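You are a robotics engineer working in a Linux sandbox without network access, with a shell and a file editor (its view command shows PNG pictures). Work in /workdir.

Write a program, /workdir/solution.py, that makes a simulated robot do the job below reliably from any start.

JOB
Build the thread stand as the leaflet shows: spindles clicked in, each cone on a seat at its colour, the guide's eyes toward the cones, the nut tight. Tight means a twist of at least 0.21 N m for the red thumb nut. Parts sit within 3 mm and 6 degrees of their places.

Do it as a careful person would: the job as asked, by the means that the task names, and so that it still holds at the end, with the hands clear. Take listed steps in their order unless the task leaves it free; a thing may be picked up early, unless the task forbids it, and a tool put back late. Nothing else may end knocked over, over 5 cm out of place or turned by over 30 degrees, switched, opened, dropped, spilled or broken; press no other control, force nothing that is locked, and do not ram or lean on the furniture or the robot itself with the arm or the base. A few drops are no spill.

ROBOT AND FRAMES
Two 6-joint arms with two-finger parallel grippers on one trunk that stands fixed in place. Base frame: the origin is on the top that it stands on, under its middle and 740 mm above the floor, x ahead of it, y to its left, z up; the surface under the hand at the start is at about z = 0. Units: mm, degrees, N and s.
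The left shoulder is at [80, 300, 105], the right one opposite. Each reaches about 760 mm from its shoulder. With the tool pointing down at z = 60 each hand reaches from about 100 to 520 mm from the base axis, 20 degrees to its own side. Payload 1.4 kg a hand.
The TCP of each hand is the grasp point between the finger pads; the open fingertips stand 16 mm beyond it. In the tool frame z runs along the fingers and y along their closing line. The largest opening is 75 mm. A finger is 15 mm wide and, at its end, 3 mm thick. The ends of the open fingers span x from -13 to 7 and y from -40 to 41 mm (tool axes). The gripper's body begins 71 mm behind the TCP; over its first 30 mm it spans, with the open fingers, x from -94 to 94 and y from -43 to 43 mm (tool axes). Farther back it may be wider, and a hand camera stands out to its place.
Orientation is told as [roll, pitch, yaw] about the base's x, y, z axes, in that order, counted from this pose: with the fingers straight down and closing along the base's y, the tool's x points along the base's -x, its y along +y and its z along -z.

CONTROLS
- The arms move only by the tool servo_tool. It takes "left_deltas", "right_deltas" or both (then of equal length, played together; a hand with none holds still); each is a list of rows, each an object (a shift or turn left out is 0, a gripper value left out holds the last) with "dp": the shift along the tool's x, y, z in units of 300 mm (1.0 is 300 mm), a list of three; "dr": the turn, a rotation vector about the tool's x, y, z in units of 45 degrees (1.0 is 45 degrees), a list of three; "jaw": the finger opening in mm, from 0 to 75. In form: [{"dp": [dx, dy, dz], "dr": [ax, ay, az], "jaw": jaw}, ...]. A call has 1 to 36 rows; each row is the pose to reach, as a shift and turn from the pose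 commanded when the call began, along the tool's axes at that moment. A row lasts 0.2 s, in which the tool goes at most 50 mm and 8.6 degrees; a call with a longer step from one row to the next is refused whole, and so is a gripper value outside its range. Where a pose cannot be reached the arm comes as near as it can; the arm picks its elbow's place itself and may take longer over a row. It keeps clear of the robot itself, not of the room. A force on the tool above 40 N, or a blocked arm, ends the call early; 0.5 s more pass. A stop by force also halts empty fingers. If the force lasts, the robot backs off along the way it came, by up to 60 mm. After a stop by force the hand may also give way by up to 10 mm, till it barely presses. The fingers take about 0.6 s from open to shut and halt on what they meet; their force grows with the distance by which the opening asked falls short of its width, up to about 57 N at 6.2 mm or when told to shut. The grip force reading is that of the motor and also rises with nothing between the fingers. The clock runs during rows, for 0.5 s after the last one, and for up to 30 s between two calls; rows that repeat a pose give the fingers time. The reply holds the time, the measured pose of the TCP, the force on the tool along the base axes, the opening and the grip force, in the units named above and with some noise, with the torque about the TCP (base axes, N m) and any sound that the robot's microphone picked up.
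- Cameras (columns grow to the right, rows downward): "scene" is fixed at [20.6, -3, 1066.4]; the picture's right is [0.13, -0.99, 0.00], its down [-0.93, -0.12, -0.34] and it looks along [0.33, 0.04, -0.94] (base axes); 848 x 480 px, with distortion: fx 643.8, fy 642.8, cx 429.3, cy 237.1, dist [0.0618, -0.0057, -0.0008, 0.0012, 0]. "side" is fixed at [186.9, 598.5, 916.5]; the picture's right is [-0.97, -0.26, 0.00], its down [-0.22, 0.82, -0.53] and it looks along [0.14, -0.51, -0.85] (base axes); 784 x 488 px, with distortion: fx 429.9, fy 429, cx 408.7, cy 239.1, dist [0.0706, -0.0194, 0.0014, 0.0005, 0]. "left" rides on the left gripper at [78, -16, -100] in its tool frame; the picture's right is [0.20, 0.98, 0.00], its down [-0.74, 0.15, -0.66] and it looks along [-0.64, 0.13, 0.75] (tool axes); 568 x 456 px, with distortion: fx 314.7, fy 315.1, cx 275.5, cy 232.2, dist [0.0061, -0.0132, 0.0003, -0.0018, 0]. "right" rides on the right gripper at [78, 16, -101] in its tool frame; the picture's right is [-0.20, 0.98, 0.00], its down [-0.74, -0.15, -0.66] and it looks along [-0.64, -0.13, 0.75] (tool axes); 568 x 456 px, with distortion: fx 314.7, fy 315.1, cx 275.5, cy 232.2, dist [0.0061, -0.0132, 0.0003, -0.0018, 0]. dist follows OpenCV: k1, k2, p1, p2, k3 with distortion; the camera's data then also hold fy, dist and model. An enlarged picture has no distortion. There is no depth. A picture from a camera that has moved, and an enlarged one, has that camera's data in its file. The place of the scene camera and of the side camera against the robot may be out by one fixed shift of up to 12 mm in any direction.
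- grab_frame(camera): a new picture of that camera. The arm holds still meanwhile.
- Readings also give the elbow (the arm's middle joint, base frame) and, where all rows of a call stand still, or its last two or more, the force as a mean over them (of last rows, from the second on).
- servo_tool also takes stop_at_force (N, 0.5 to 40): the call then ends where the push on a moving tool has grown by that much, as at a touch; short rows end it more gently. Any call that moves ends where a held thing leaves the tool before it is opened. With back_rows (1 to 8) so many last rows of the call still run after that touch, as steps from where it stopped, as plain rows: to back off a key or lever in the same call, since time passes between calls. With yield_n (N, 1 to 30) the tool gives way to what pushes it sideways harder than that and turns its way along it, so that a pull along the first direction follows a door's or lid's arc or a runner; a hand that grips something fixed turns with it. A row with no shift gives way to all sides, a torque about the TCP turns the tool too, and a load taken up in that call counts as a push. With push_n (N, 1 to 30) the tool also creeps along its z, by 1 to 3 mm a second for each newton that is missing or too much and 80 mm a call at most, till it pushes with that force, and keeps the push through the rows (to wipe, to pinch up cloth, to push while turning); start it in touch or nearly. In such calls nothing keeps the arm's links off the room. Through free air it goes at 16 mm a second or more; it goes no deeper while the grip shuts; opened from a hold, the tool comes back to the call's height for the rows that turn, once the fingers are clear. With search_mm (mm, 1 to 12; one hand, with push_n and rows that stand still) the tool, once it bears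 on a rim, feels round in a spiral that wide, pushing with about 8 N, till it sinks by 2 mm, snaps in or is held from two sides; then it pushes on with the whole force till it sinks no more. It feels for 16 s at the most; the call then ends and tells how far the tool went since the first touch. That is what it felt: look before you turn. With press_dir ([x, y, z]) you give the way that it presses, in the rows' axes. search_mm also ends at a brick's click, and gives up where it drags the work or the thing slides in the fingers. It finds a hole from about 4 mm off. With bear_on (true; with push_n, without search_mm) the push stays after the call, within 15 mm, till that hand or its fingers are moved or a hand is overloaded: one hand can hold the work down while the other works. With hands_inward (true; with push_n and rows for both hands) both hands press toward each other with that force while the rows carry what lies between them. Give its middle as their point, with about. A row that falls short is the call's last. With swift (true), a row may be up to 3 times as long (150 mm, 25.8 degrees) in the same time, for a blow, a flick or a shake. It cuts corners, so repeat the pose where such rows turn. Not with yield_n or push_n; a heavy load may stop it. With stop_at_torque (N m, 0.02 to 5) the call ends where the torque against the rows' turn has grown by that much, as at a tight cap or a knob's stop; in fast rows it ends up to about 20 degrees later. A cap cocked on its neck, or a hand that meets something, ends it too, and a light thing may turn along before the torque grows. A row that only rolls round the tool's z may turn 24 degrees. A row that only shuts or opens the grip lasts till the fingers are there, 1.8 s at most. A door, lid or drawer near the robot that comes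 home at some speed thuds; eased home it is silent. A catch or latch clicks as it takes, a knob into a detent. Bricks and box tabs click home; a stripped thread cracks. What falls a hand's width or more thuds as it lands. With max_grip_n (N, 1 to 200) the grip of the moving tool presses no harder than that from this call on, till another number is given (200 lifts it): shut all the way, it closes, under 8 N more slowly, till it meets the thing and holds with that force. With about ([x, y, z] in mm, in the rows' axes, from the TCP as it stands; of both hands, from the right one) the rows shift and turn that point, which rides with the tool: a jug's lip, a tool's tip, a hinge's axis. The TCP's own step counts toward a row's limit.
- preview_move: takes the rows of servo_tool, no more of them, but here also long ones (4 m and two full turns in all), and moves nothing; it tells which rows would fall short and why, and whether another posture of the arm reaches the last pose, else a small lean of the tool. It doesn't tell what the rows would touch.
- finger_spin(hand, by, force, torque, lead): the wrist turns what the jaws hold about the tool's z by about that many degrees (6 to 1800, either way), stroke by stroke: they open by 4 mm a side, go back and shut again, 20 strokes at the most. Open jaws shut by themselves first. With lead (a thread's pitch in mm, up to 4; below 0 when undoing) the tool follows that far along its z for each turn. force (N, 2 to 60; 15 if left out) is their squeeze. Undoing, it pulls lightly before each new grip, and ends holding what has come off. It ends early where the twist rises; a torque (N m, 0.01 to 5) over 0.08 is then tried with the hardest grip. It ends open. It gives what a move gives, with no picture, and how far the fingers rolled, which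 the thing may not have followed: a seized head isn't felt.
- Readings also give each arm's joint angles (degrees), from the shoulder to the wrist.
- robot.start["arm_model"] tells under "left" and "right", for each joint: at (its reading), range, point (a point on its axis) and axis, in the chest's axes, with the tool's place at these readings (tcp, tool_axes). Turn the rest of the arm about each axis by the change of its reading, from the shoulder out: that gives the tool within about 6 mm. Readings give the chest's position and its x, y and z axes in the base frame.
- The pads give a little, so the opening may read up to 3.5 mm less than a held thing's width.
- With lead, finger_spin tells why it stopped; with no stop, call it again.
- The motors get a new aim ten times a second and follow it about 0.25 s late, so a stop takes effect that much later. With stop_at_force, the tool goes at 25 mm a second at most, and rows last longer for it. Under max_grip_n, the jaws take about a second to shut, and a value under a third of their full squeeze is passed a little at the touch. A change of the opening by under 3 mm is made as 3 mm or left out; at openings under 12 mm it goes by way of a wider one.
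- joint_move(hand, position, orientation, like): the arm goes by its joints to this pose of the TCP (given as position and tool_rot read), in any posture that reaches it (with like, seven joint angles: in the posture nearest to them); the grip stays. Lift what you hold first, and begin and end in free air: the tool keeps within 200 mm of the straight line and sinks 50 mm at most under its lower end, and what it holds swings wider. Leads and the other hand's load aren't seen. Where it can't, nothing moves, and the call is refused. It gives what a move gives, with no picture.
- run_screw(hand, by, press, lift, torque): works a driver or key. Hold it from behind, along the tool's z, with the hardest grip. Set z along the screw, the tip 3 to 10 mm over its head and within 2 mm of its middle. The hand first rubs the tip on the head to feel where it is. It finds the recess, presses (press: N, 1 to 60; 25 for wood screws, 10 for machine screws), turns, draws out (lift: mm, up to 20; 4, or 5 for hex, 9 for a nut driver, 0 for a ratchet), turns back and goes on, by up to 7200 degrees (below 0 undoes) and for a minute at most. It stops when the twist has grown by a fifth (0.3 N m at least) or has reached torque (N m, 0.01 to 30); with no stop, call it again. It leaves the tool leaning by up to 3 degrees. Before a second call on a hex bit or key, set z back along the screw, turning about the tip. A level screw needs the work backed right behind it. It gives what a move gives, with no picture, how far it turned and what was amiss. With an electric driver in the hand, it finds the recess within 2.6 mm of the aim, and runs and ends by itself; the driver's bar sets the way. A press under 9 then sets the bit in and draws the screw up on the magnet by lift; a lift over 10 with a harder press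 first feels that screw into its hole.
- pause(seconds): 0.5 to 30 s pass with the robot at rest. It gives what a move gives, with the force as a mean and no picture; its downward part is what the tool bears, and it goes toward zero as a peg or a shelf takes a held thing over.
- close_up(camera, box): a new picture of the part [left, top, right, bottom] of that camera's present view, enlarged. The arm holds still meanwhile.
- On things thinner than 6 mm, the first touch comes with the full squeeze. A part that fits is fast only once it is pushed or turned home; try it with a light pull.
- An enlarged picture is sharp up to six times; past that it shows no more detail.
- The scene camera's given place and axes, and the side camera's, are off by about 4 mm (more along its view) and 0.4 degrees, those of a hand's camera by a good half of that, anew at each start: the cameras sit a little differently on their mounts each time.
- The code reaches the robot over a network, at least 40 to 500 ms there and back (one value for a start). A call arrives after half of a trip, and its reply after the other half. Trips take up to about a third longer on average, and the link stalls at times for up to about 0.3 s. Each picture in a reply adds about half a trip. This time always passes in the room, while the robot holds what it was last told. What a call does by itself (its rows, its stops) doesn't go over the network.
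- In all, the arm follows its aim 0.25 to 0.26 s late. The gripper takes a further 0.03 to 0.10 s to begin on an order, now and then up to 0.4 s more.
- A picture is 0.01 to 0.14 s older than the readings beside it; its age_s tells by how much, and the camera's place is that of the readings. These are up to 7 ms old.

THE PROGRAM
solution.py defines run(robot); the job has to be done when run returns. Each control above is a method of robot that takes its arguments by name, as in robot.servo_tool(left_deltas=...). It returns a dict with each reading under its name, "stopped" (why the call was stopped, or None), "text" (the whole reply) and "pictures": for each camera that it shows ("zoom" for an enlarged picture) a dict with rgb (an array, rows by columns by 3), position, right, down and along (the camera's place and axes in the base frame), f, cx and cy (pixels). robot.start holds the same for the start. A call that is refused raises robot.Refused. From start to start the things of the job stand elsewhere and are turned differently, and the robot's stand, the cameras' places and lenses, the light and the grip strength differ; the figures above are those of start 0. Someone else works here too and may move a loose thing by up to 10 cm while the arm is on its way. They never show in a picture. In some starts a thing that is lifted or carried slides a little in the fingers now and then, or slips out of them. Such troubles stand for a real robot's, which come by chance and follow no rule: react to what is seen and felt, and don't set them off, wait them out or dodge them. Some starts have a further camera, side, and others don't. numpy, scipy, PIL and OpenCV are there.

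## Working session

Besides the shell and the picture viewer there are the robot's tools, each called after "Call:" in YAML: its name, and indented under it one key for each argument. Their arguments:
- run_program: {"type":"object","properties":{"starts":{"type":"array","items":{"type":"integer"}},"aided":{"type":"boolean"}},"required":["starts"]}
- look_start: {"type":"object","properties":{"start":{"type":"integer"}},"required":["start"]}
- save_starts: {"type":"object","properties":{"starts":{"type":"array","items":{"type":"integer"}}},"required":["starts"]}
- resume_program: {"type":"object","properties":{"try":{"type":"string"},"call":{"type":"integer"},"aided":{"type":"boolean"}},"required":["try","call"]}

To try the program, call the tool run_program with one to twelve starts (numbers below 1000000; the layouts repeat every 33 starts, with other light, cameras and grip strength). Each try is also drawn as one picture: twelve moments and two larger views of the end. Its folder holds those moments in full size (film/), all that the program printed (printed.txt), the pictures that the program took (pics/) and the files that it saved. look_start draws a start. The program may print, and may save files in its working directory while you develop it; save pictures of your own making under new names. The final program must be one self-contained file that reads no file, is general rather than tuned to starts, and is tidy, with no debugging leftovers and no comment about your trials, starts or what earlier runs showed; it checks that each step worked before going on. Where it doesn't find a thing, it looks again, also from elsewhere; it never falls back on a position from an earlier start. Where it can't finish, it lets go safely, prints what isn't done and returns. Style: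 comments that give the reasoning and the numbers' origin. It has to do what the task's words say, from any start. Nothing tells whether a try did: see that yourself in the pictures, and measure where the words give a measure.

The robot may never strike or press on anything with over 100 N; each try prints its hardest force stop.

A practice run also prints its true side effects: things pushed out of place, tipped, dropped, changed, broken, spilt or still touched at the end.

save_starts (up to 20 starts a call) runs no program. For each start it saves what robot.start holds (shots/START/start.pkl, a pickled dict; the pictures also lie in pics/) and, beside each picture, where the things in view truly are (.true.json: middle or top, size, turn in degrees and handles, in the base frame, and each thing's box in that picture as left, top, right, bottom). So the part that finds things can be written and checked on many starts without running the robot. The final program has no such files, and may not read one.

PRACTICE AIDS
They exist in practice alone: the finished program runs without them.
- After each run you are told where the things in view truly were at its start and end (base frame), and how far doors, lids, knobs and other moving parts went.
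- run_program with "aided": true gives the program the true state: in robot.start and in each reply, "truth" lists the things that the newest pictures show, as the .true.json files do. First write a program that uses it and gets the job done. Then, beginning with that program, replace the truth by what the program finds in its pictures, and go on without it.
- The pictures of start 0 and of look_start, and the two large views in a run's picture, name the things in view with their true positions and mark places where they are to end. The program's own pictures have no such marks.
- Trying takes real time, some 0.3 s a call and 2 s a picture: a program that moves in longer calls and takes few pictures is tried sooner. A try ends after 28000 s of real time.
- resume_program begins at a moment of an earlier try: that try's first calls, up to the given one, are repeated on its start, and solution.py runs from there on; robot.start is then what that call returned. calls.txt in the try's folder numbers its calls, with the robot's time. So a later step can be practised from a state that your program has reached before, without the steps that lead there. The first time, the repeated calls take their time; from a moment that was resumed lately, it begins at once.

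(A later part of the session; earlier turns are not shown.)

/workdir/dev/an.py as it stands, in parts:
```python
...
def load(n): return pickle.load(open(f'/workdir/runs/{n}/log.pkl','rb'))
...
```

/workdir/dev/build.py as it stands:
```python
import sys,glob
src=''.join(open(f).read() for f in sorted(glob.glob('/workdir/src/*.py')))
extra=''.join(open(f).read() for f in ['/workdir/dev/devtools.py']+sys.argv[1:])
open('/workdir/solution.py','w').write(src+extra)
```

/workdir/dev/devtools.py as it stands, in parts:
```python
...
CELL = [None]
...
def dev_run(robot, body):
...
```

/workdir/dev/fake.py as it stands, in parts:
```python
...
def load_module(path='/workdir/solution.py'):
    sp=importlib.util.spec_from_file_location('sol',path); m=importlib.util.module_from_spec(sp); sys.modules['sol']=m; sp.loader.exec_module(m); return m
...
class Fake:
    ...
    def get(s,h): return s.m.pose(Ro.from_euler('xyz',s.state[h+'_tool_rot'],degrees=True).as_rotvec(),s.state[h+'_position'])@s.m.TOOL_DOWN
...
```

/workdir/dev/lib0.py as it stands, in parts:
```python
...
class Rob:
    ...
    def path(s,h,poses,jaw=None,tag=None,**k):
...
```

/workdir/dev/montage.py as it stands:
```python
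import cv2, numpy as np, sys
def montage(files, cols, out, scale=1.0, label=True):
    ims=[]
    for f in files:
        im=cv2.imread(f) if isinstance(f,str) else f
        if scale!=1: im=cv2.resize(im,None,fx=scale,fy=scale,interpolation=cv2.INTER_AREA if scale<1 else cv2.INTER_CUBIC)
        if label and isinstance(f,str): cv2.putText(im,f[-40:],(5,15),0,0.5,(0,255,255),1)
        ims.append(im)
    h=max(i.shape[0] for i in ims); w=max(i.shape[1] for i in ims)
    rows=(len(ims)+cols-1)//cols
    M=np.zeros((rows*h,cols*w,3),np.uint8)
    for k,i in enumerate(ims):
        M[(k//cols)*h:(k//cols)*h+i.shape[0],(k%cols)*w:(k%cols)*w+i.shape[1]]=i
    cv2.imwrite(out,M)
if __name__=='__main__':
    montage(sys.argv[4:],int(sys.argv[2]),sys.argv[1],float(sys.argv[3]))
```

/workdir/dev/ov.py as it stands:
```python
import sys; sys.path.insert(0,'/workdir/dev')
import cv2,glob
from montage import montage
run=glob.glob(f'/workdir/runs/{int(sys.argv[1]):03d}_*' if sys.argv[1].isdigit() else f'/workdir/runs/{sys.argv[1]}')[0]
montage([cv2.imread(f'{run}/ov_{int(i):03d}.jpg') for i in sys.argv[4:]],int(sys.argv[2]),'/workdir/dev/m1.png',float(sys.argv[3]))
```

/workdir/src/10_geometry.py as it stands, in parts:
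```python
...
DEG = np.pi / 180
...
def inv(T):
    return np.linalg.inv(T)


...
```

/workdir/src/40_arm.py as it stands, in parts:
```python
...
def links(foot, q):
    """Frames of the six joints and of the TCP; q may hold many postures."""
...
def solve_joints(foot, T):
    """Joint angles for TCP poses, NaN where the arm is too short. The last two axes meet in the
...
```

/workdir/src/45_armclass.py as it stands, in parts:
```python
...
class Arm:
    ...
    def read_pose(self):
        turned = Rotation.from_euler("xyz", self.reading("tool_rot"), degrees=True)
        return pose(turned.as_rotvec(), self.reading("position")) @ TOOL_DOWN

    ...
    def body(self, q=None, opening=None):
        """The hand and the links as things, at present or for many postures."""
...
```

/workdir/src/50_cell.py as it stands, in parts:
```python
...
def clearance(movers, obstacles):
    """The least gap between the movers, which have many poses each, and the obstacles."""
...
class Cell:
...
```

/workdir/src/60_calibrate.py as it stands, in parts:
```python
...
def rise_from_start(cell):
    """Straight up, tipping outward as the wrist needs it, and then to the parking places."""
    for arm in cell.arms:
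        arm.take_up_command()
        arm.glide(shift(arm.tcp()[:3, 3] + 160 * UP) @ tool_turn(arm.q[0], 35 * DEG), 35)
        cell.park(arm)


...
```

```bash
cd /workdir; cat /tmp/w/all_16.txt; echo; tail -75 runs/025_start1/notes.txt | cut -c1-260
```

```text
16: sp 0.4 r10|sp 0.5 r10|sp 0.7 r10|sp 0.8 r20|sp 4.2 r60|se 1.9 r10|se 1.7 r10|se 1.7 r10|se 2.1 r10|se 3.7 r40|c 0.3 r35|c 0.1 r25|c 0.0 l25|c 0.0 r25|relay c inf 0.1 300. 180.|c 0.0 r25|mast 0.9 r30|bar 11.7 l10, r90|nut 3.8 r26| undone [] fitted 18 calls 534 clock 924 real 31 cpu 30 
17: sp 0.8 r10|sp 0.8 r20|sp 0.8 r20|sp 0.8 r20|sp 3.9 r60|se 1.9 r10|se 1.7 r10|se 1.7 r10|se 1.7 r10|se 1.7 r10|c 0.0 r25|c 0.5 r35|c 0.3 r25|c 0.1 r25|c 0.1 l25|mast 1.6 r40|bar 11.0 l10, r90|nut 5.4 r26| undone [] fitted 18 calls 520 clock 895 real 28 cpu 27 
18: sp 0.9 r20|sp 0.5 r10|sp 0.5 r10|sp 0.4 r10|sp 4.8 r60|se 2.1 l20|se 2.2 r10|se 1.7 r10|se 1.7 r10|se 2.1 r10|c 1.0 r55|c 0.0 l25|c 0.0 r25|c 0.0 l25|c 0.2 l25|mast 0.3 r20|bar 11.3 l10, r90|nut 2.3 r38| undone [] fitted 18 calls 514 clock 904 real 50 cpu 39 
19: sp 0.4 r10|sp 0.5 r10|sp 0.7 r10|sp 0.8 r20|sp 4.3 r60|se 3.0 r0|se 1.7 r10|se 1.7 r10|se 1.7 r10|se 3.3 r40|c 0.0 r25|c 0.7 l45|c 0.1 l25|c 0.0 l25|c 0.0 l25|mast 0.8 r30|bar 12.7 l15, r90| Trouble with the bar: no free way for the left arm undone ['bar', 'nut'] fitted 16 calls 461 clock 780 real 35 cpu 27 
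20: sp 0.5 r10|sp 0.7 r10|sp 0.8 r20|sp 0.8 r20|sp 5.4 r50|se 1.9 r10|se 1.8 r10|se 1.7 r10|se 1.7 r10|se 1.9 r10|c 0.3 r35|c 0.0 r25|c 0.0 r25|c 0.0 l25|c 0.2 l25|mast 1.1 r30|bar 7.0 l41|nut 3.3 r38| undone [] fitted 18 calls 486 clock 840 real 33 cpu 27 
21: sp 0.1 r10|sp 0.2 r10|sp 0.3 r10|sp 0.3 r10|sp 4.9 r50|se 1.9 r10|se 1.7 r10|se 1.7 r10|se 3.3 l40|se 4.3 r0|c 0.7 r45|c 0.0 l25|c 0.1 r25|c 0.0 l25|c 2.0 l15|mast 0.1 r20|bar 4.9 l25|nut 6.2 r26| undone [] fitted 18 calls 514 clock 911 real 49 cpu 39 
22: sp 0.8 r10|sp 1.0 r20|sp 0.8 r20|sp 0.8 r20|sp 4.0 r50|se 1.8 r10|se 1.7 r10|se 1.7 r10|se 1.8 r10|se 4.0 r40|c 0.1 r25|c 0.3 r25|c 1.5 r25|c 0.0 r25|c 0.0 r25|mast 2.9 r40|bar 13.5 l35, r90, l90|nut 4.1 r43| undone [] fitted 18 calls 524 clock 884 real 41 cpu 32 
23: sp 0.5 r10|sp 0.5 r10|sp 0.8 r20|sp 0.6 r10|sp 4.8 r50|se 1.9 r10|se 1.9 r10|se 2.2 r20|se 1.8 r10|se 2.5 r20|c 0.9 r45|c 0.3 l35|c 0.0 l25|c 0.0 r25|c 0.0 l25|mast 0.6 r20|bar 11.8 l10, r90|nut 6.6 r26| undone [] fitted 18 calls 528 clock 902 real 43 cpu 35 
24: sp 0.8 r10|sp 0.8 r20|sp 0.8 r20|sp 0.8 r20|sp 4.1 r50|se 1.7 r10|se 2.7 r0|se 1.7 r10|se 1.7 r10|se 1.9 r10|c 0.0 r25|c 0.1 r25|c 0.2 r25|c 0.0 r25|c 0.6 l25|mast 1.6 r40|bar 15.9 l15, r90| Trouble with the bar: no free way for the left arm undone ['bar', 'nut'] fitted 16 calls 463 clock 788 real 35 cpu 29 
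25: sp 0.6 r10|sp 1.6 r30|sp 0.5 r10|sp 0.8 r20|sp 5.0 r60|se 1.9 r10|se 2.6 r30|se 1.7 r10|se 2.2 r20|se 2.1 r20|c 0.3 l35|c 0.0 l25|c 0.0 l25|c 0.0 l25|c 0.0 l25|mast 0.9 r30|bar 6.6 l35|nut 4.7 r38| undone [] fitted 18 calls 493 clock 835 real 30 cpu 27 
27: stage nut inf 1.6 180.  60.|sp 1.6 r30|sp 0.5 r10|sp 0.9 r20|sp 0.5 r10|sp 5.1 r50|se 1.7 l10|se 1.7 r10|se 2.1 r20|se 1.8 r10|se 2.2 r20|c 1.2 l15|c 0.3 l35|c 0.0 l25|c 0.0 l25|c 0.0 r25|mast 1.0 r30|bar 14.9 l15, r90| Trouble with the bar: no free way for the left arm undone ['bar', 'nut'] fitted 16 calls 477 clock 825 real 79 cpu 47 
28: sp 0.8 r10|sp 0.8 r20|sp 0.8 r20|sp 0.8 r20|sp 4.9 r50|se 2.2 r20|se 1.9 r10|se 1.7 r10|se 1.7 r10|se 1.7 r10|c 0.0 r25|c 0.0 r25|c 0.0 r25|c 0.1 r25|c 2.1 l35|mast 2.7 r40| Trouble with the bar: no grip takes the bar to its place undone ['bar', 'nut'] fitted 16 calls 440 clock 740 real 60 cpu 31 
29: sp 0.8 r20|sp 0.9 r20|sp 0.9 r20|sp 0.9 r20|sp 5.7 r60|se 2.1 r20|se 2.1 l20|se 3.1 r20|se 2.1 r20|se 2.1 r20|c 0.0 l25|c 0.0 l25|c 0.1 l25|c 0.0 l25|c 0.3 l25|mast 0.0 r20|bar 9.6 l10, r90|nut 0.8 l38| undone [] fitted 18 calls 494 clock 870 real 24 cpu 23 
30: sp 0.8 r20|sp 0.9 r20|sp 0.7 r10|sp 0.5 r10|sp 5.6 r60|se 2.1 l20|se 2.1 r10|se 1.7 r10|se 2.0 r10|se 6.0 r15|c 0.0 l25|c 0.0 l25|c 0.0 l25|c 0.0 l25|c 0.2 l25|mast 0.0 r20|bar 5.0 l25|nut 0.9 l38| undone [] fitted 18 calls 508 clock 871 real 28 cpu 26 
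31: sp 0.4 r10|sp 0.5 r10|sp 0.7 r10|sp 0.8 r20|sp 5.8 r50|se 2.1 r20|se 3.3 l40|se 1.7 r10|se 1.7 r10|se 1.7 r10|c 0.3 r35|c 0.0 r25|c 0.4 l35|c 0.0 r25|c 3.2 r55|mast 1.0 r30|bar 16.1 l10, r90, l90|nut 2.6 r32| undone [] fitted 18 calls 553 clock 964 real 69 cpu 46 
32: sp 0.6 r10|sp 0.9 r20|sp 0.5 r10|sp 0.5 r10|sp 5.1 r50|se 2.5 l30|se 2.2 r20|se 1.8 r10|se 2.2 r20|se 2.2 r10|c 0.4 l35|c 0.5 l25|c 0.0 l25|c 0.0 l25|c 0.6 l25|mast 0.2 r20|bar 14.2 l10, r90|nut 4.8 r43| undone [] fitted 18 calls 507 clock 894 real 75 cpu 52 

[575] measure <bar [254.9  30.3 171.6] lean 0.4 yaw -59.4 sup 0.97/167> <mast [254.9  30.1   6.5] lean 0.1 yaw -59.1 sup 0.89/58> rot[ 0.14 -0.32 -0.24] mm[0.22 0.29 0.14] ov_075.jpg
[575] STATE bar clock 1098
[575] PLAN nut 0.74 [('left', 30, 32)]
[578] inspect <nut [434.   44.3  -0.7] lean 0.2 yaw 3.8 sup 0.94/74> rot[ 0.18  0.13 -0.  ] mm[-2.01  2.3  -0.98] ov_076.jpg
[580] inspect <nut [433.6  44.8  -0.5] lean 0.4 yaw 3.8 sup 0.96/81> rot[ 0.12  0.07 -0.  ] mm[-0.38  0.51  0.19] ov_077.jpg
[581] at grip rot[-0.03 -0.16  0.2 ] mm[0.39 0.78 0.06]
[582] shut 27.2 35.7 rot[-0.18 -0.36  0.13] mm[ 1.79 -0.88  1.12]
[583] lifted 27.0 [ 0.3  0.5 -2. ]
[587] work <nut [252.4  33.7 207. ] lean 0.8 yaw -9.2 sup 0.71/92> <mast [253.6  30.9   6.1] lean 0.1 yaw -59.4 sup 0.88/107> rot[ 0.56 -0.08 -0.15] mm[-1.09  1.84  1.33] rot[ 0.09 -0.05 -0.17] mm[-0.28  0.06 -0.26] ov_078.jpg
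[591] lined up rot[0.02 0.07 0.12] mm[-0.03  0.07 -2.03]
[593] work <nut [254.   30.  200.7] lean 0.2 yaw -9.4 sup 0.73/90> <mast [253.7  30.8   5.8] lean 0.0 yaw -59.3 sup 0.90/45> rot[-0.13 -0.18 -0.02] mm[ 0.61 -0.68 -0.33] rot[ 0.01 -0.01 -0.06] mm[-0.18 -0.05 -0.51] ov_079.jpg
[595] lined up rot[ 0.16 -0.08 -0.03] mm[-0.03  0.06 -2.37]
[596] enter [-0.5   1.01 -9.35] [ 2.3 -2.7  5.2]
[599] nut on [-0.85  0.08  6.37]
[601] STATE nut clock 1145
[601] strokes left 270.00 360.00 [-61.94   3.37  80.99  70.26 -25.97 -44.53]
[602] swing 315.01 44 -0.09 [ 0.   -0.01 -0.09] [ 1.2 -0.7  0.4] 44.1 rot[-0.18  0.02 -0.  ] mm[ 1.37 -0.32 -1.98]
[603] measure <nut [253.6  30.7 190.4] lean 0.4 yaw -10.4 sup 0.90/79> <mast [253.8  30.3   6.6] lean 0.2 yaw -60.4 sup 0.69/20> rot[ 0.59  0.31 -0.  ] mm[ 0.09 -0.23  6.79] ov_080.jpg
[604] swing 359.92 44 -0.06 [-0.05  0.06 -0.05] [-0.5  2.8 -2.9] 44.1 rot[-0.06  0.43 -0.  ] mm[ 0.25  0.74 -1.11]
[605] swing 270.11 0 0.08 [-0.02 -0.04  0.07] [-1.5  0.  -0.1] 28.2 rot[ 0.1  -0.17  0.  ] mm[ 0.8  -0.56 -0.92]
[606] swing 359.90 44 -0.06 [-0.06  0.04 -0.04] [-0.6  3.6 -3.9] 44.2 rot[ 0.17  0.37 -0.  ] mm[ 0.11  1.14 -1.83]
[607] swing 270.09 0 0.11 [-0.06 -0.01  0.09] [-4.5  0.6 -0.3] 27.8 rot[-0.18 -0.26  0.  ] mm[ 0.03 -0.29 -0.97]
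[608] swing 360.09 44 -0.06 [-0.06 -0.02 -0.05] [ 0.2  2.9 -2.8] 43.8 rot[-0.08  0.32 -0.  ] mm[-0.32  0.6  -2.3 ]
[609] swing 269.82 0 0.16 [-0.03 -0.03  0.14] [-4.1  2.8 -0.5] 27.2 rot[-0.13  0.02 -0.  ] mm[ 0.02 -1.41 -1.07]
[610] swing 359.90 44 -0.06 [-0.01  0.02 -0.05] [-2.2  4.4 -3.3] 44.2 rot[ 0.19  0.39 -0.  ] mm[ 0.04  2.24 -1.26]
[611] swing 270.24 0 0.17 [-0.02 -0.08  0.14] [-4.7  2.8  0.1] 27.0 rot[-0.03 -0.1   0.  ] mm[ 1.08  0.39 -1.04]
[612] swing 360.08 44 -0.06 [-0.04  0.02 -0.05] [-0.6  3.7 -4.4] 44.1 rot[ 0.13  0.16 -0.  ] mm[ 0.74  1.41 -1.24]
[613] swing 270.08 0 0.10 [-0.08 -0.03  0.09] [-3.3  1.4 -0.2] 26.9 rot[-0.14 -0.13  0.  ] mm[ 0.05 -1.38 -0.81]
[614] swing 359.97 44 -0.08 [-0.04  0.01 -0.06] [-0.5  3.6 -2.9] 43.9 rot[ 0.13  0.48 -0.  ] mm[ 0.21  0.51 -0.96]
[615] swing 270.07 0 0.13 [-0.01 -0.08  0.11] [-4.2  1.9  1. ] 27.0 rot[-0.07 -0.07  0.  ] mm[ 0.59 -0.35 -0.92]
[616] swing 360.12 44 -0.12 [-0.05  0.   -0.1 ] [-0.3  4.1 -3.5] 43.9 rot[-0.18  0.18 -0.  ] mm[ 0.07  1.4  -1.95]
[617] swing 270.30 0 0.11 [-0.02  0.03  0.09] [-3.6  2.3  0. ] 27.0 rot[-0.27 -0.1   0.  ] mm[-0.05 -0.84 -0.61]
[618] swing 360.06 44 -0.05 [-0.04 -0.03 -0.03] [-0.5  4.  -4.5] 43.9 rot[ 0.05  0.1  -0.  ] mm[ 0.24  1.6  -1.66]
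[619] swing 270.23 0 0.08 [-0.05 -0.02  0.06] [-3.8  1.2  0.3] 27.0 rot[-0.33 -0.16  0.  ] mm[ 0.12 -0.91 -0.34]
[620] swing 359.99 44 -0.08 [ 0.02  0.03 -0.06] [-1.2  3.8 -2.7] 44.1 rot[ 0.04  0.45 -0.  ] mm[ 0.2   0.74 -1.02]
[621] swing 270.16 0 0.11 [ 0.05 -0.02  0.09] [-3.4  1.5  0.5] 27.0 rot[-0.16 -0.08  0.  ] mm[ 0.66  0.19 -1.39]
[622] swing 359.85 44 -0.09 [-0.03  0.   -0.08] [ 0.3  2.  -2.1] 44.1 rot[-0.04  0.19 -0.  ] mm[ 0.76  0.73 -1.88]
[623] swing 270.10 0 0.14 [-0.01 -0.06  0.13] [-3.   1.   0.3] 27.0 rot[-0.47 -0.04 -0.  ] mm[ 0.71 -0.67 -0.46]
[624] swing 315.18 44 -0.08 [ 0.08  0.01 -0.07] [ 2.5 -1.7  2.3] 44.1 rot[ 0.26  0.22 -0.  ] mm[ 1.28  0.72 -2.49]
[625] measure <nut [256.3  27.6 185.8] lean 0.6 yaw -9.5 sup 0.75/66> <mast [255.6  27.5   8.2] lean 0.2 yaw -59.5 sup 0.52/15> rot[-0.64 -0.24  0.  ] mm[0.25 0.29 0.65] ov_081.jpg
[626] swing 360.13 44 -0.10 [-0.02  0.01 -0.08] [-0.6  4.  -3.9] 44.1 rot[-0.14  0.4   0.  ] mm[ 0.48  1.11 -1.26]
[627] swing 270.02 0 0.08 [0.05 0.   0.07] [-2.8  2.2 -0.1] 27.3 rot[0.14 0.5  0.  ] mm[-1.85 -0.01 -0.93]
[628] swing 314.88 44 -0.02 [ 0.04  0.05 -0.02] [ 1.9 -2.3  1.7] 44.3 rot[ 0.08 -0.01 -0.  ] mm[ 1.47 -0.26 -1.19]
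[629] measure <nut [255.7  28.7 185.7] lean 0.3 yaw -9.7 sup 0.78/68> <mast [255.1  27.5   8.1] lean 0.4 yaw -59.7 sup 0.66/19> rot[ 0.1  -0.38  0.  ] mm[-0.03  0.1   0.68] ov_082.jpg
[630] swing 360.18 44 -0.05 [-0.05 -0.03 -0.03] [-0.4  4.1 -3.4] 44.3 rot[ 0.08  0.25 -0.  ] mm[ 0.5   0.72 -1.63]
[631] swing 269.80 0 0.10 [-0.01 -0.08  0.09] [-3.6  1.8 -0.3] 27.2 rot[ 0.22  0.31 -0.  ] mm[-0.75 -1.03 -1.53]
[632] swing 314.97 44 -0.09 [-0.02 -0.04 -0.08] [ 1.1  0.5 -0.8] 44.2 rot[ 0.03  0.04 -0.  ] mm[ 0.91 -0.01 -1.9 ]
[633] measure <nut [255.6  28.2 185.5] lean 0.4 yaw -9.4 sup 0.76/67> <mast [255.   28.    7.9] lean 0.1 yaw -59.4 sup 0.57/17> rot[-0.4 -0.2  0. ] mm[0.18 0.28 0.67] ov_083.jpg
[634] swing 359.98 44 -0.05 [-0.04  0.03 -0.03] [-0.3  4.4 -4.2] 44.2 rot[-0.44  0.04  0.  ] mm[ 0.79  0.56 -1.48]
[635] swing 270.19 0 0.09 [ 0.   -0.03  0.08] [-3.1  1.1 -0.5] 27.2 rot[-0.09  0.36 -0.  ] mm[-1.9  -0.15 -1.68]
[636] swing 314.93 44 -0.05 [ 0.04  0.06 -0.04] [ 2.2 -2.1  2.3] 44.2 rot[ 0.14 -0.   -0.  ] mm[ 0.9   0.74 -1.46]
[637] measure <nut [255.5  28.6 185.3] lean 0.4 yaw -9.4 sup 0.76/67> <mast [255.3  28.3   7.7] lean 0.0 yaw -59.4 sup 0.48/15> rot[-0.41 -0.04  0.  ] mm[0.19 0.33 0.63] ov_084.jpg
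[637] Traceback (most recent call last):
  File "solution.py", line 2313, in dev_run
    try: body(SPY)
         ~~~~^^^^^
  File "solution.py", line 2356, in body
    try: build(cell, steps, undone)
         ~~~~~^^^^^^^^^^^^^^^^^^^^^
  File "solution.py", line 2255, in build
    screw_down(cell, arm, *of_shape(cell, NUT), *of_shape(cell, BAR))
    ~~~~~~~~~~^^^^^^^^^^^^^^^^^^^^^^^^^^^^^^^^^^^^^^^^^^^^^^^^^^^^^^^
  File "solution.py", line 2028, in screw_down
    strokes.tighten(strokes.run_down())
                    ~~~~~~~~~~~~~~~~^^
  File "solution.py", line 1970, in run_down
    self.look()
    ~~~~~~~~~^^
  File "solution.py", line 1963, in look
    miss, self.goal = measure(self.cell, self.arm, self.nut, self.nut.site, 16)
                      ~~~~~~~^^^^^^^^^^^^^^^^^^^^^^^^^^^^^^^^^^^^^^^^^^^^^^^^^^
  File "solution.py", line 1864, in measure
    raise Lost(site.target, "is not where it was")
<run_path>.Lost: the mast is not where it was
```

```bash
cd /workdir; grep -n "STATE" runs/025_start2/notes.txt | tail -3; awk '/STATE/{n++} n>=5' runs/025_start2/notes.txt | cut -c1-260 | head -70
```

```text
110:[158] STATE spindle clock 388
127:[184] STATE spindle clock 441
145:[219] STATE spindle clock 505
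[219] STATE spindle clock 505
[219] PLAN spindle 4.17 [('right', 10, 60)]
[222] inspect <spindle [ 488.1 -471.     6.5] lean 0.1 yaw -90.1 sup 0.94/99> rot[ 0.07  0.   -0.  ] mm[-7.76  5.37 -2.21] ov_021.jpg
[224] inspect <spindle [ 488.  -471.5    6.2] lean 0.1 yaw -90.1 sup 0.92/89> rot[0.03 0.08 0.  ] mm[-0.13 -0.44 -0.22] ov_022.jpg
[226] at grip rot[-0.15 -0.24  0.05] mm[ 0.52 -0.19  0.42]
[227] shut 8.6 52.7 rot[-0.17 -0.24  0.01] mm[ 0.5  -0.33  0.56]
[228] lifted 8.6 [-0.9 -1.3 -3.7]
[232] work <spindle [ 244.3 -116.6   31.1] lean 1.0 yaw -2.9 sup 0.88/161> <base [379.5 -67.5   1.6] lean 0.3 yaw 11.8 sup 0.93/627> rot[-0.12  0.47 -0.05] mm[ 0.38  1.32 -0.01] rot[ 0.26  0.05 -0.11] mm[-1.97 -0.46  1.58] ov_023.jpg
[238] lined up rot[-0.15  0.1   0.02] mm[-0.5  -0.54  0.05]
[240] work <spindle [ 242.4 -119.2   23.6] lean 0.3 yaw -3.2 sup 0.90/164> <base [378.8 -66.7   1.9] lean 0.4 yaw 11.9 sup 0.95/529> rot[-0.07  0.1  -0.  ] mm[-0.16 -0.09  0.02] rot[ 0.39  0.08 -0.  ] mm[-2.68  0.28  1.8 ] ov_024.jpg
[242] lined up rot[-0.11 -0.01 -0.03] mm[ 0.39 -0.21  1.19]
[243] enter [ 0.46  0.87 -2.42] [-1.2 -2.5  5.3]
[244] enter [ 0.17 -0.86 -4.69] [-0.1  1.4  2.1]
[245]    | right hand out of reach, approached as far as the arm can: row 3 (row 3: the arm would meet the robot's body; short by 3.0 mm and 1.0 degrees)
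[246] TROUBLE the right arm stopped: out of reach ion.py", line 1837, in click_home
    push(arm, goal, -force * UP, 1)
    ~~~~^^^^^^^^^^^^^^^^^^^^^^^^^^^
  File "solution.py", line 1788, in push
    arm.ramp([arm.bear(tool_for(arm, goal, height), goal[:3, 3] + UP * height, force)])
    ~~~~~~~~^^^^^^^^^^^^^^^^^^^^^^^^^^^^^^^^^^^^^^^^^^^^^^^^^^^^^^^^^^^^^^^^^^^^^^^^^^^
  File "solution.py", line 846, in ramp
    self.send(rows[1:] + rows[-1:] * 2)
    ~~~~~~~~~^^^^^^^^^^^^^^^^^^^^^^^^^^
  File "solution.py", line 775, in send
    raise Stopped(f"the {self.name} arm stopped: {stopped}")
<run_path>.Stopped: the right arm stopped: out of reach

[251] work <spindle [ 243.5 -121.4   28.6] lean 0.2 yaw -3.0 sup 0.90/166> <base [379.2 -66.7   1.9] lean 0.3 yaw 11.9 sup 0.93/645> rot[ 0.74 -0.73 -0.01] mm[ 1.1   1.05 -0.04] rot[ 0.32  0.06 -0.01] mm[-2.3   0.3   1.79] ov_025.jpg
[257] lined up rot[-0.26  0.32  0.05] mm[-0.4  -0.66 -1.58]
[259] work <spindle [ 242.3 -118.8   22.1] lean 0.5 yaw -3.0 sup 0.91/167> <base [378.2 -66.    1.9] lean 0.4 yaw 12.1 sup 0.94/521> rot[-0.08  0.07  0.  ] mm[-0.14 -0.13  0.02] rot[0.41 0.07 0.13] mm[-3.27  1.05  1.82] ov_026.jpg
[264] lined up rot[-0.44  0.6   0.33] mm[-0.64 -0.45 -2.11]
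[265] enter [ 0.23 -1.53 -4.68] [1.  1.3 0.9]
[266]    | right hand out of reach, approached as far as the arm can: row 3 (row 3: the arm would meet the robot's body; short by 9.0 mm and 1.0 degrees)
[267] TROUBLE the right arm stopped: out of reach ion.py", line 1837, in click_home
    push(arm, goal, -force * UP, 1)
    ~~~~^^^^^^^^^^^^^^^^^^^^^^^^^^^
  File "solution.py", line 1788, in push
    arm.ramp([arm.bear(tool_for(arm, goal, height), goal[:3, 3] + UP * height, force)])
    ~~~~~~~~^^^^^^^^^^^^^^^^^^^^^^^^^^^^^^^^^^^^^^^^^^^^^^^^^^^^^^^^^^^^^^^^^^^^^^^^^^^
  File "solution.py", line 846, in ramp
    self.send(rows[1:] + rows[-1:] * 2)
    ~~~~~~~~~^^^^^^^^^^^^^^^^^^^^^^^^^^
  File "solution.py", line 775, in send
    raise Stopped(f"the {self.name} arm stopped: {stopped}")
<run_path>.Stopped: the right arm stopped: out of reach

[272] work <spindle [ 243.  -119.8   28.4] lean 0.2 yaw -3.0 sup 0.95/179> <base [379.6 -67.    1.8] lean 0.3 yaw 11.9 sup 0.94/644> rot[ 0.68 -0.78  0.01] mm[ 1.06  0.95 -0.08] rot[ 0.26  0.04 -0.07] mm[-1.91  0.06  1.71] ov_027.jpg
[278] lined up rot[ 0.06 -0.06 -0.26] mm[-0.34  0.38 -0.22]
[280] work <spindle [ 242.5 -118.    23.5] lean 0.2 yaw -3.4 sup 0.95/176> <base [379.7 -67.7   1.8] lean 0.3 yaw 11.8 sup 0.94/555> rot[-0.11  0.09  0.01] mm[-0.32 -0.25  0.08] rot[ 0.32  0.03 -0.15] mm[-1.78 -0.69  1.77] ov_028.jpg
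[281] lined up rot[-0.26 -0.11 -0.43] mm[-0.26 -0.37 -0.18]
[282] enter [-1.05 -0.62 -5.94] [-1.3  0.1  2.1]
[283]    | right hand out of reach, approached as far as the arm can: row 3 (row 3: the arm would meet the robot's body; short by 6.0 mm and 1.0 degrees)
[284] TROUBLE the right arm stopped: out of reach ion.py", line 1837, in click_home
    push(arm, goal, -force * UP, 1)
    ~~~~^^^^^^^^^^^^^^^^^^^^^^^^^^^
  File "solution.py", line 1788, in push
    arm.ramp([arm.bear(tool_for(arm, goal, height), goal[:3, 3] + UP * height, force)])
    ~~~~~~~~^^^^^^^^^^^^^^^^^^^^^^^^^^^^^^^^^^^^^^^^^^^^^^^^^^^^^^^^^^^^^^^^^^^^^^^^^^^
  File "solution.py", line 846, in ramp
    self.send(rows[1:] + rows[-1:] * 2)
    ~~~~~~~~~^^^^^^^^^^^^^^^^^^^^^^^^^^
  File "solution.py", line 775, in send
    raise Stopped(f"the {self.name} arm stopped: {stopped}")
<run_path>.Stopped: the right arm stopped: out of reach

[289] work <spindle [ 242.9 -120.9   29.5] lean 0.8 yaw -3.3 sup 0.93/176> <base [378.5 -65.3   2. ] lean 0.3 yaw 12.1 sup 0.94/641> rot[ 0.38 -0.29 -0.03] mm[ 0.68  0.63 -0.09] rot[ 0.26 -0.01  0.22] mm[-2.97  1.69  1.89] ov_029.jpg
[293] lined up rot[-0.11 -0.25 -0.23] mm[ 0.03 -0.38 -1.16]
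[295] work <spindle [ 242.2 -117.7   22.6] lean 0.3 yaw -3.1 sup 0.92/170> <base [378.7 -67.1   1.7] lean 0.4 yaw 11.9 sup 0.94/523> rot[-0.1   0.    0.02] mm[-0.19 -0.17  0.05] rot[0.34 0.09 0.01] mm[-2.75 -0.09  1.62] ov_030.jpg
[300] lined up rot[-0.05 -0.08 -0.26] mm[ 0.75 -1.46  0.21]
[301] enter [-0.75  0.38 -6.5 ] [ 0.5 -2.2  1.7]
```

```bash
cd /workdir; python3 dev/ov.py 025_start1 3 0.8 75 79 80 81 82 84; ls runs/025_start1; tail -5 runs/025_start1/calls.txt | cut -c1-300; cat runs/025_start1/printed.txt | tail -5
```

```text
calls.txt
film
film.png
log.pkl
notes.txt
ov
ov_001.jpg
ov_002.jpg
ov_003.jpg
ov_004.jpg
ov_005.jpg
ov_006.jpg
ov_007.jpg
ov_008.jpg
ov_009.jpg
ov_010.jpg
ov_011.jpg
ov_012.jpg
ov_013.jpg
ov_014.jpg
ov_015.jpg
ov_016.jpg
ov_017.jpg
ov_018.jpg
ov_019.jpg
ov_020.jpg
ov_021.jpg
ov_022.jpg
ov_023.jpg
ov_024.jpg
ov_025.jpg
ov_026.jpg
ov_027.jpg
ov_028.jpg
ov_029.jpg
ov_030.jpg
ov_031.jpg
ov_032.jpg
ov_033.jpg
ov_034.jpg
ov_035.jpg
ov_036.jpg
ov_037.jpg
ov_038.jpg
ov_039.jpg
ov_040.jpg
ov_041.jpg
ov_042.jpg
ov_043.jpg
ov_044.jpg
ov_045.jpg
ov_046.jpg
ov_047.jpg
ov_048.jpg
ov_049.jpg
ov_050.jpg
ov_051.jpg
ov_052.jpg
ov_053.jpg
ov_054.jpg
ov_055.jpg
ov_056.jpg
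ov_057.jpg
ov_058.jpg
ov_059.jpg
ov_060.jpg
ov_061.jpg
ov_062.jpg
ov_063.jpg
ov_064.jpg
ov_065.jpg
ov_066.jpg
ov_067.jpg
ov_068.jpg
ov_069.jpg
ov_070.jpg
ov_071.jpg
ov_072.jpg
ov_073.jpg
ov_074.jpg
ov_075.jpg
ov_076.jpg
ov_077.jpg
ov_078.jpg
ov_079.jpg
ov_080.jpg
ov_081.jpg
ov_082.jpg
ov_083.jpg
ov_084.jpg
pics
printed.txt
solution.py
state_121.pkl
state_156.pkl
state_190.pkl
state_220.pkl
state_251.pkl
state_288.pkl
state_312.pkl
state_332.pkl
state_356.pkl
state_379.pkl
state_402.pkl
state_425.pkl
state_446.pkl
state_467.pkl
state_488.pkl
state_509.pkl
state_546.pkl
state_575.pkl
state_601.pkl
633 1241.4 s close_up
634 1243.8 s servo_tool
635 1247.7 s servo_tool
636 1250.1 s servo_tool
637 1250.2 s close_up
  File "solution.py", line 1864, in measure
    raise Lost(site.target, "is not where it was")
<run_path>.Lost: the mast is not where it was

calls 637 clock 1250 real 1492 cpu 158
```

View /workdir/dev/m1.png

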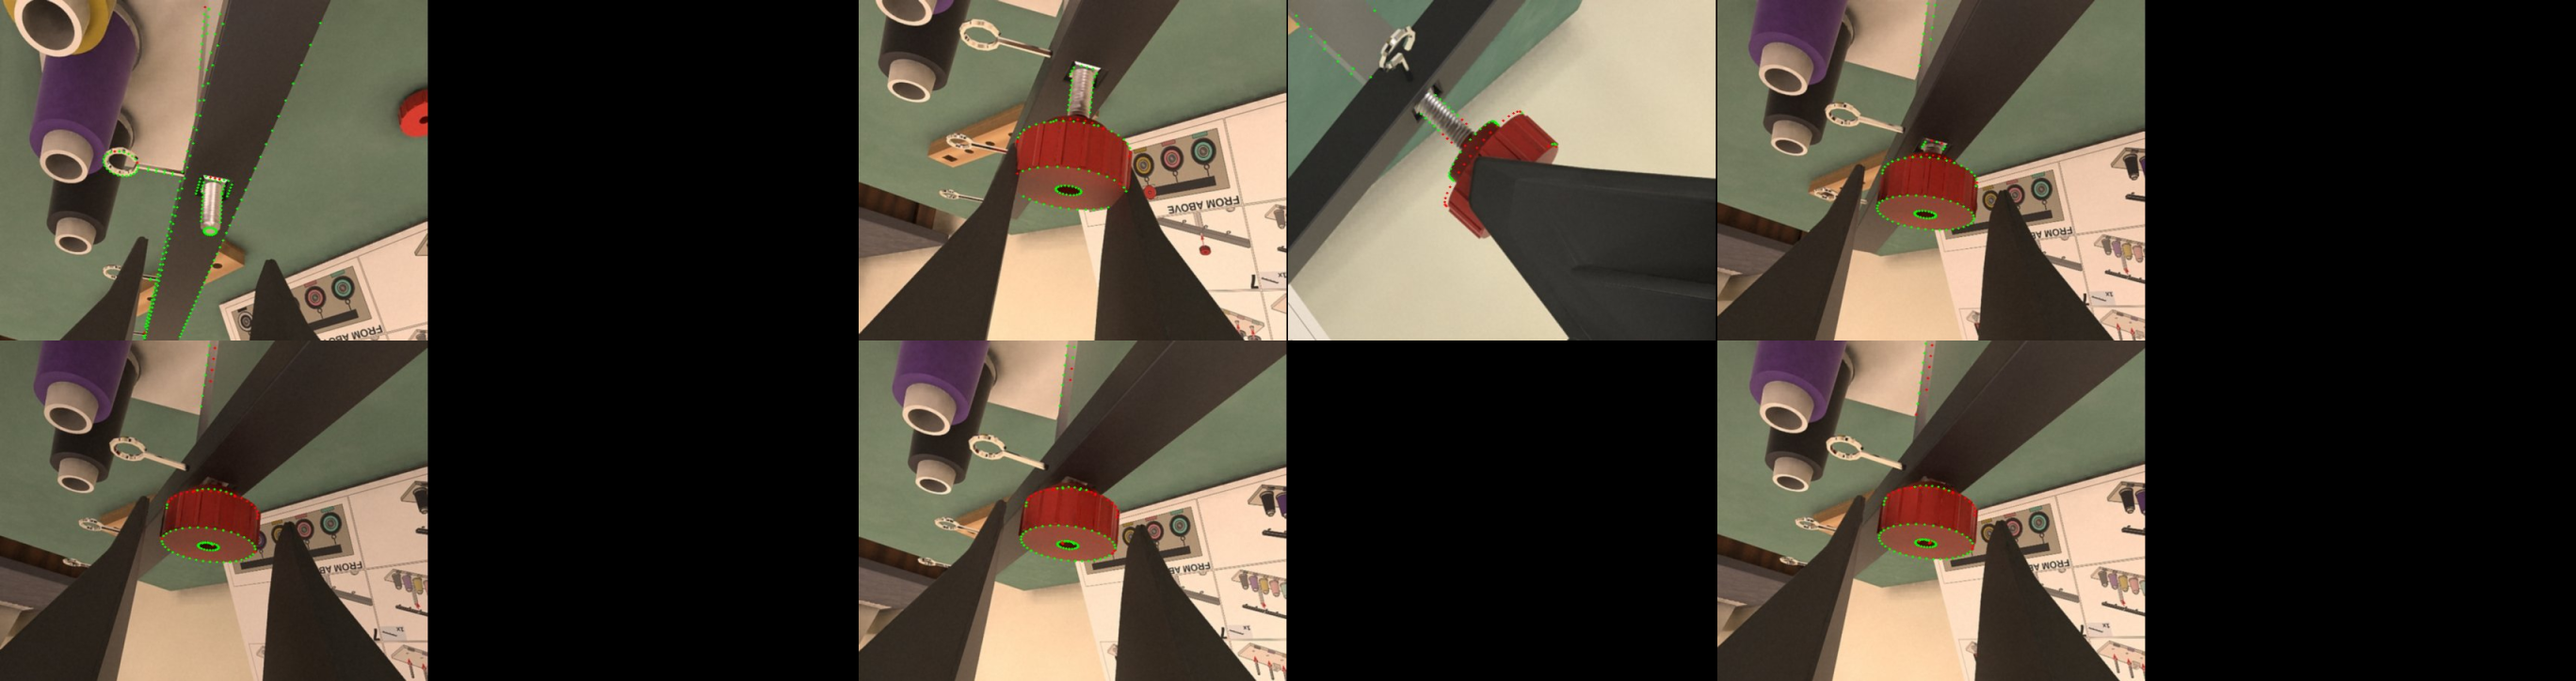

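View /workdir/runs/025_start1/film.png

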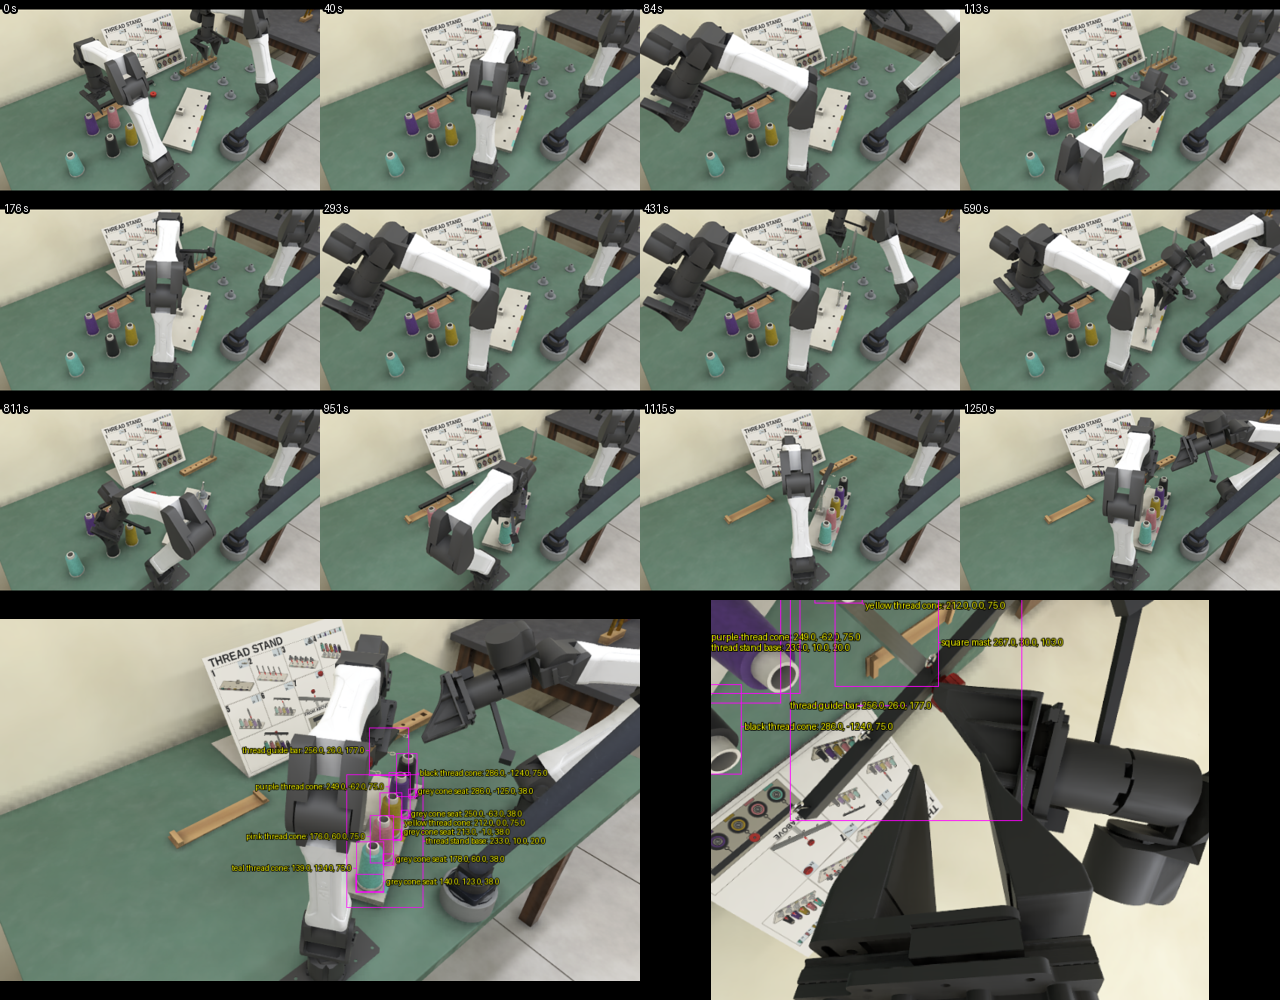

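```bash
cd /workdir; cat dev/fake.py | head -80; grep -l "robot's body" runs/*/notes.txt runs/*/printed.txt 2>/dev/null; grep -h "robot's body" runs/*/notes.txt | cut -c1-200 | sort | uniq | head -30
```

```text
"""A kinematic stand-in for the robot, to catch slips of the pen before a real run; and a replay of logged runs."""
import sys,pickle,json,glob,os,numpy as np,cv2,importlib.util
from scipy.spatial.transform import Rotation as Ro
def load_module(path='/workdir/solution.py'):
    sp=importlib.util.spec_from_file_location('sol',path); m=importlib.util.module_from_spec(sp); sys.modules['sol']=m; sp.loader.exec_module(m); return m
class Refused(Exception): pass
class End(BaseException): pass
class Replay:
    Refused=Refused
    def __init__(s,run,strict=True):
        s.dir=f'/workdir/runs/{run}'; d=pickle.load(open(s.dir+'/log.pkl','rb')); s.start=d['start']; s.log=d['log']; s.i=0; s.stop=None
        fs=sorted((f for f in glob.glob(s.dir+'/pics/*.png') if '/000_' not in f),key=lambda f:int(os.path.basename(f).split('_')[0])); s.files=dict(zip([e['n'] for e in s.log if e.get('reply',{}).get('pictures')],fs))
    def __getattr__(s,name):
        def f(**k):
            if s.i>=len(s.log): raise End('log over')
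            e=s.log[s.i]
            if s.stop and e.get('n',0)>=s.stop: raise End('stop')
            s.i+=1
            if e['name']!=name: raise End(f'diverged at {s.i}: {name} vs {e["name"]}')
            if 'refused' in e: raise Refused(e['refused'])
            return s.reply(e)
        return f
    def reply(s,e):
        r=dict(e['reply']); r['pictures']={}
        for c,p in e['reply']['pictures'].items():
            r['pictures'][c]=dict(p,rgb=cv2.imread(s.files[e['n']])[...,::-1].copy())
        return r
class Fake:
    Refused=Refused
    def __init__(s,n,m):
        s.start=pickle.load(open(f'/workdir/shots/{n}/start.pkl','rb')); s.m=m; T={}
        for f in glob.glob(f'/workdir/shots/{n}/pics/*.true.json'):
            for t in json.load(open(f))['things']: T[(t['name'],tuple(t['centre']))]=t
        s.start['truth']=list(T.values()); s.state={k:v for k,v in s.start.items() if k not in('pictures',)}; s.state['text']=''; s.state['pictures']={}
    def get(s,h): return s.m.pose(Ro.from_euler('xyz',s.state[h+'_tool_rot'],degrees=True).as_rotvec(),s.state[h+'_position'])@s.m.TOOL_DOWN
    def put(s,h,T):
        q=np.degrees(s.m.solve_joints(s.m.shift(*s.start['arm_model'][h]['point'][0][:2],0),T)); q[[0,4,5]]*=1 if h=='right' else -1
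        s.state[h+'_joint angles']=[q[0],q[1],0,q[2],q[3],q[4]+90,q[5]]; s.state[h+'_position']=T[:3,3].tolist(); s.state[h+'_tool_rot']=Ro.from_matrix((T@s.m.TOOL_DOWN)[:3,:3]).as_euler('xyz',degrees=True).tolist()
    def joint_move(s,hand,position,orientation,**k):
        s.state[hand+'_position']=position; s.state[hand+'_tool_rot']=orientation; s.put(hand,s.get(hand)); return dict(s.state)
    def servo_tool(s,**k):
        for h in('left','right'):
            if h+'_deltas' in k:
                T0=s.get(h); prev=np.eye(4)
                for r in k[h+'_deltas']:
                    T=s.m.pose(np.array(r['dr'])*np.pi/4,np.array(r['dp'])*300); w=s.m.twist_between(prev,T); prev=T
                    if np.linalg.norm(w[3:])>50 or np.degrees(np.linalg.norm(w[:3]))>8.6: raise Refused(f'long row {np.linalg.norm(w[3:])} {np.degrees(np.linalg.norm(w[:3]))}')
                    if 'jaw' in r: s.state[h+'_gripper_width']=r['jaw']
                s.put(h,T0@T); s.state['clock']+=0.2*len(k[h+'_deltas'])+.5
        return dict(s.state)
    def pause(s,**k): return dict(s.state)
    def grab_frame(s,camera): return dict(s.state,pictures={camera:s.start['pictures'][camera]})
    def close_up(s,camera,box): return dict(text='',pictures={'zoom':s.start['pictures'][camera]})
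runs/025_start2/notes.txt
[245]    | right hand out of reach, approached as far as the arm can: row 3 (row 3: the arm would meet the robot's body; short by 3.0 mm and 1.0 degrees)
[266]    | right hand out of reach, approached as far as the arm can: row 3 (row 3: the arm would meet the robot's body; short by 9.0 mm and 1.0 degrees)
[283]    | right hand out of reach, approached as far as the arm can: row 3 (row 3: the arm would meet the robot's body; short by 6.0 mm and 1.0 degrees)
[302]    | right hand out of reach, approached as far as the arm can: row 3 (row 3: the arm would meet the robot's body; short by 10.0 mm and 2.0 degrees)
[323]    | right hand out of reach, approached as far as the arm can: row 3 (row 3: the arm would meet the robot's body; short by 7.0 mm and 1.0 degrees)
[342]    | right hand out of reach, approached as far as the arm can: row 3 (row 3: the arm would meet the robot's body; short by 7.0 mm and 1.0 degrees)
```

```bash
cd /workdir; cat > dev/sc.py <<'E'
import sys,pickle,glob; sys.path.insert(0,'/workdir/dev')
from fake import *
m=load_module(); np=m.np
for f in sorted(glob.glob('/workdir/runs/*/log.pkl')):
    try: L=pickle.load(open(f,'rb'))
    except Exception: continue
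    if not isinstance(L,dict) or 'log' not in L or 'arm_model' not in L['start']: continue
    n=0
    for e in L['log']:
        r=e.get('reply')
        if r and "robot's body" in r['text'] and n<2:
            n+=1
            name='right' if 'right hand out' in r['text'] else 'left'
            class R: start=L['start']
            cell=m.Cell(R); cell.reply=r; arm=cell.arms[name=='right']; arm.q=m.solve_joints(arm.foot,arm.read_pose())
            b=arm.body(arm.q[None],10); s=arm.body(arm.q,10); m.FAR=200
            print(f.split('/')[3],e['n'],name,(arm.q/m.DEG).round(0),r[name+'_position'],arm.foot[:2,3])
            print('   ',{t.name+str(i):[round(float(m.clearance([t],[o])[0])) for o in (s[-1],s[-2],cell.fixtures[1])] for i,t in enumerate(b[:5])})
E
python3 dev/sc.py
```

```text
025_start2 245 right [ 45. -48. 161.   9.   1.   2.] [239.5, -120.6, 78.2] [  60. -300.]
    {'hand0': [41, 66, 143], 'camera1': [37, 40, 148], 'bracket2': [49, 35, 165], 'link3': [34, 49, 144], 'link4': [-5, -36, 164]}
025_start2 266 right [ 46. -48. 160.  10.   3.   3.] [239.5, -121.4, 78.5] [  60. -300.]
    {'hand0': [43, 63, 142], 'camera1': [37, 39, 146], 'bracket2': [48, 33, 163], 'link3': [37, 52, 142], 'link4': [-2, -35, 162]}
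```

```bash
cd /workdir; cat > dev/x12.py <<'E'
def body(robot):
    cell = CELL[0] = Cell(robot); DRAW[0] = False
    rise_from_start(cell); out = []; rng = np.random.default_rng(1)
    for k in range(260):
        arm = cell.arms[k % 2]
        while True:
            goal = np.r_[arm.aim[0] / DEG, rng.uniform((-85, 110, -85, -70, -115), (90, 174, 85, 70, 115))] * DEG
            F = links(arm.foot, goal); p = F[-1][:3, 3]; w = (inv(F[0]) @ F[4])[0, 3]
            if p[2] > -10 and w > 25 and np.linalg.norm(p[:2] - arm.foot[:2, 3]) < 260 and p[2] < 330: break
        qs = arm.aim + (goal - arm.aim) * np.r_[np.linspace(0, 0.5, 9)[1:], np.linspace(0.5, 1, 29)[1:]][:, None]
        rows = [{"dp": (T[:3, 3] / 300).tolist(), "dr": (Rotation.from_matrix(T[:3, :3]).as_rotvec() / (45 * DEG)).tolist()}
                for T in inv(links(arm.foot, arm.aim)[-1]) @ links(arm.foot, qs)[-1]]
        try: text = robot.r.preview_move(**{arm.name + "_deltas": rows})['text']
        except robot.Refused as e: text = 'REFUSED ' + str(e)
        out.append((arm.name, qs, text))
    pickle.dump(out, open('prev.pkl', 'wb'))
def run(robot): dev_run(robot, body)
E
python3 dev/build.py dev/xlib.py dev/x12.py
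```

```text
(no output)
```

Call:
run_program:
  starts: [0]

```text
start 0: the program ran to its end; ended at 85 s after 266 calls; force stops 0; side effects: none; picture: runs/026_start0/film.png
truly, at the start (base frame, mm): thread stand base middle [357.0, 2.0, 20.0], turned -89.0 degrees; grey cone seat middle [178.0, -227.0, 17.0], turned 94.0 degrees; teal thread cone middle [331.0, 472.0, 50.0], turned -114.0 degrees; grey cone seat middle [260.0, -235.0, 17.0], turned -137.0 degrees; pink thread cone middle [358.0, 299.0, 50.0], turned -67.0 degrees; grey cone seat middle [232.0, -405.0, 17.0], turned 169.0 degrees; yellow thread cone middle [191.0, 31.0, 50.0], turned 11.0 degrees; grey cone seat middle [435.0, -250.0, 17.0], turned 90.0 degrees; purple thread cone middle [332.0, 385.0, 50.0], turned 79.0 degrees; grey cone seat middle [328.0, -360.0, 17.0], turned 111.0 degrees; black thread cone middle [240.0, 336.0, 50.0], turned -149.0 degrees; square mast middle [485.0, -415.0, 104.0], turned -90.0 degrees; thread guide bar middle [487.0, 250.0, 20.0], turned -90.0 degrees; steel spindle middle [485.0, -205.0, 57.0], turned 90.0 degrees; steel spindle middle [485.0, -247.0, 57.0], turned 90.0 degrees; steel spindle middle [485.0, -289.0, 57.0], turned 90.0 degrees
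truly, at the end (base frame, mm): thread stand base middle [357.0, 2.0, 20.0], turned -89.0 degrees; grey cone seat middle [178.0, -227.0, 17.0], turned 94.0 degrees; teal thread cone middle [331.0, 472.0, 50.0], turned -114.0 degrees; grey cone seat middle [260.0, -235.0, 17.0], turned -137.0 degrees; pink thread cone middle [358.0, 299.0, 50.0], turned -67.0 degrees; grey cone seat middle [232.0, -405.0, 17.0], turned 169.0 degrees; yellow thread cone middle [191.0, 31.0, 50.0], turned 11.0 degrees; grey cone seat middle [435.0, -250.0, 17.0], turned 90.0 degrees; purple thread cone middle [332.0, 385.0, 50.0], turned 79.0 degrees; grey cone seat middle [328.0, -360.0, 17.0], turned 111.0 degrees; black thread cone middle [240.0, 336.0, 50.0], turned -149.0 degrees; square mast middle [485.0, -415.0, 104.0], turned -90.0 degrees; thread guide bar middle [487.0, 250.0, 20.0], turned -90.0 degrees; steel spindle middle [485.0, -205.0, 57.0], turned 90.0 degrees; steel spindle middle [485.0, -247.0, 57.0], turned 90.0 degrees; steel spindle middle [485.0, -289.0, 57.0], turned 90.0 degrees
calls 6 clock 14 real 78 cpu 1
```

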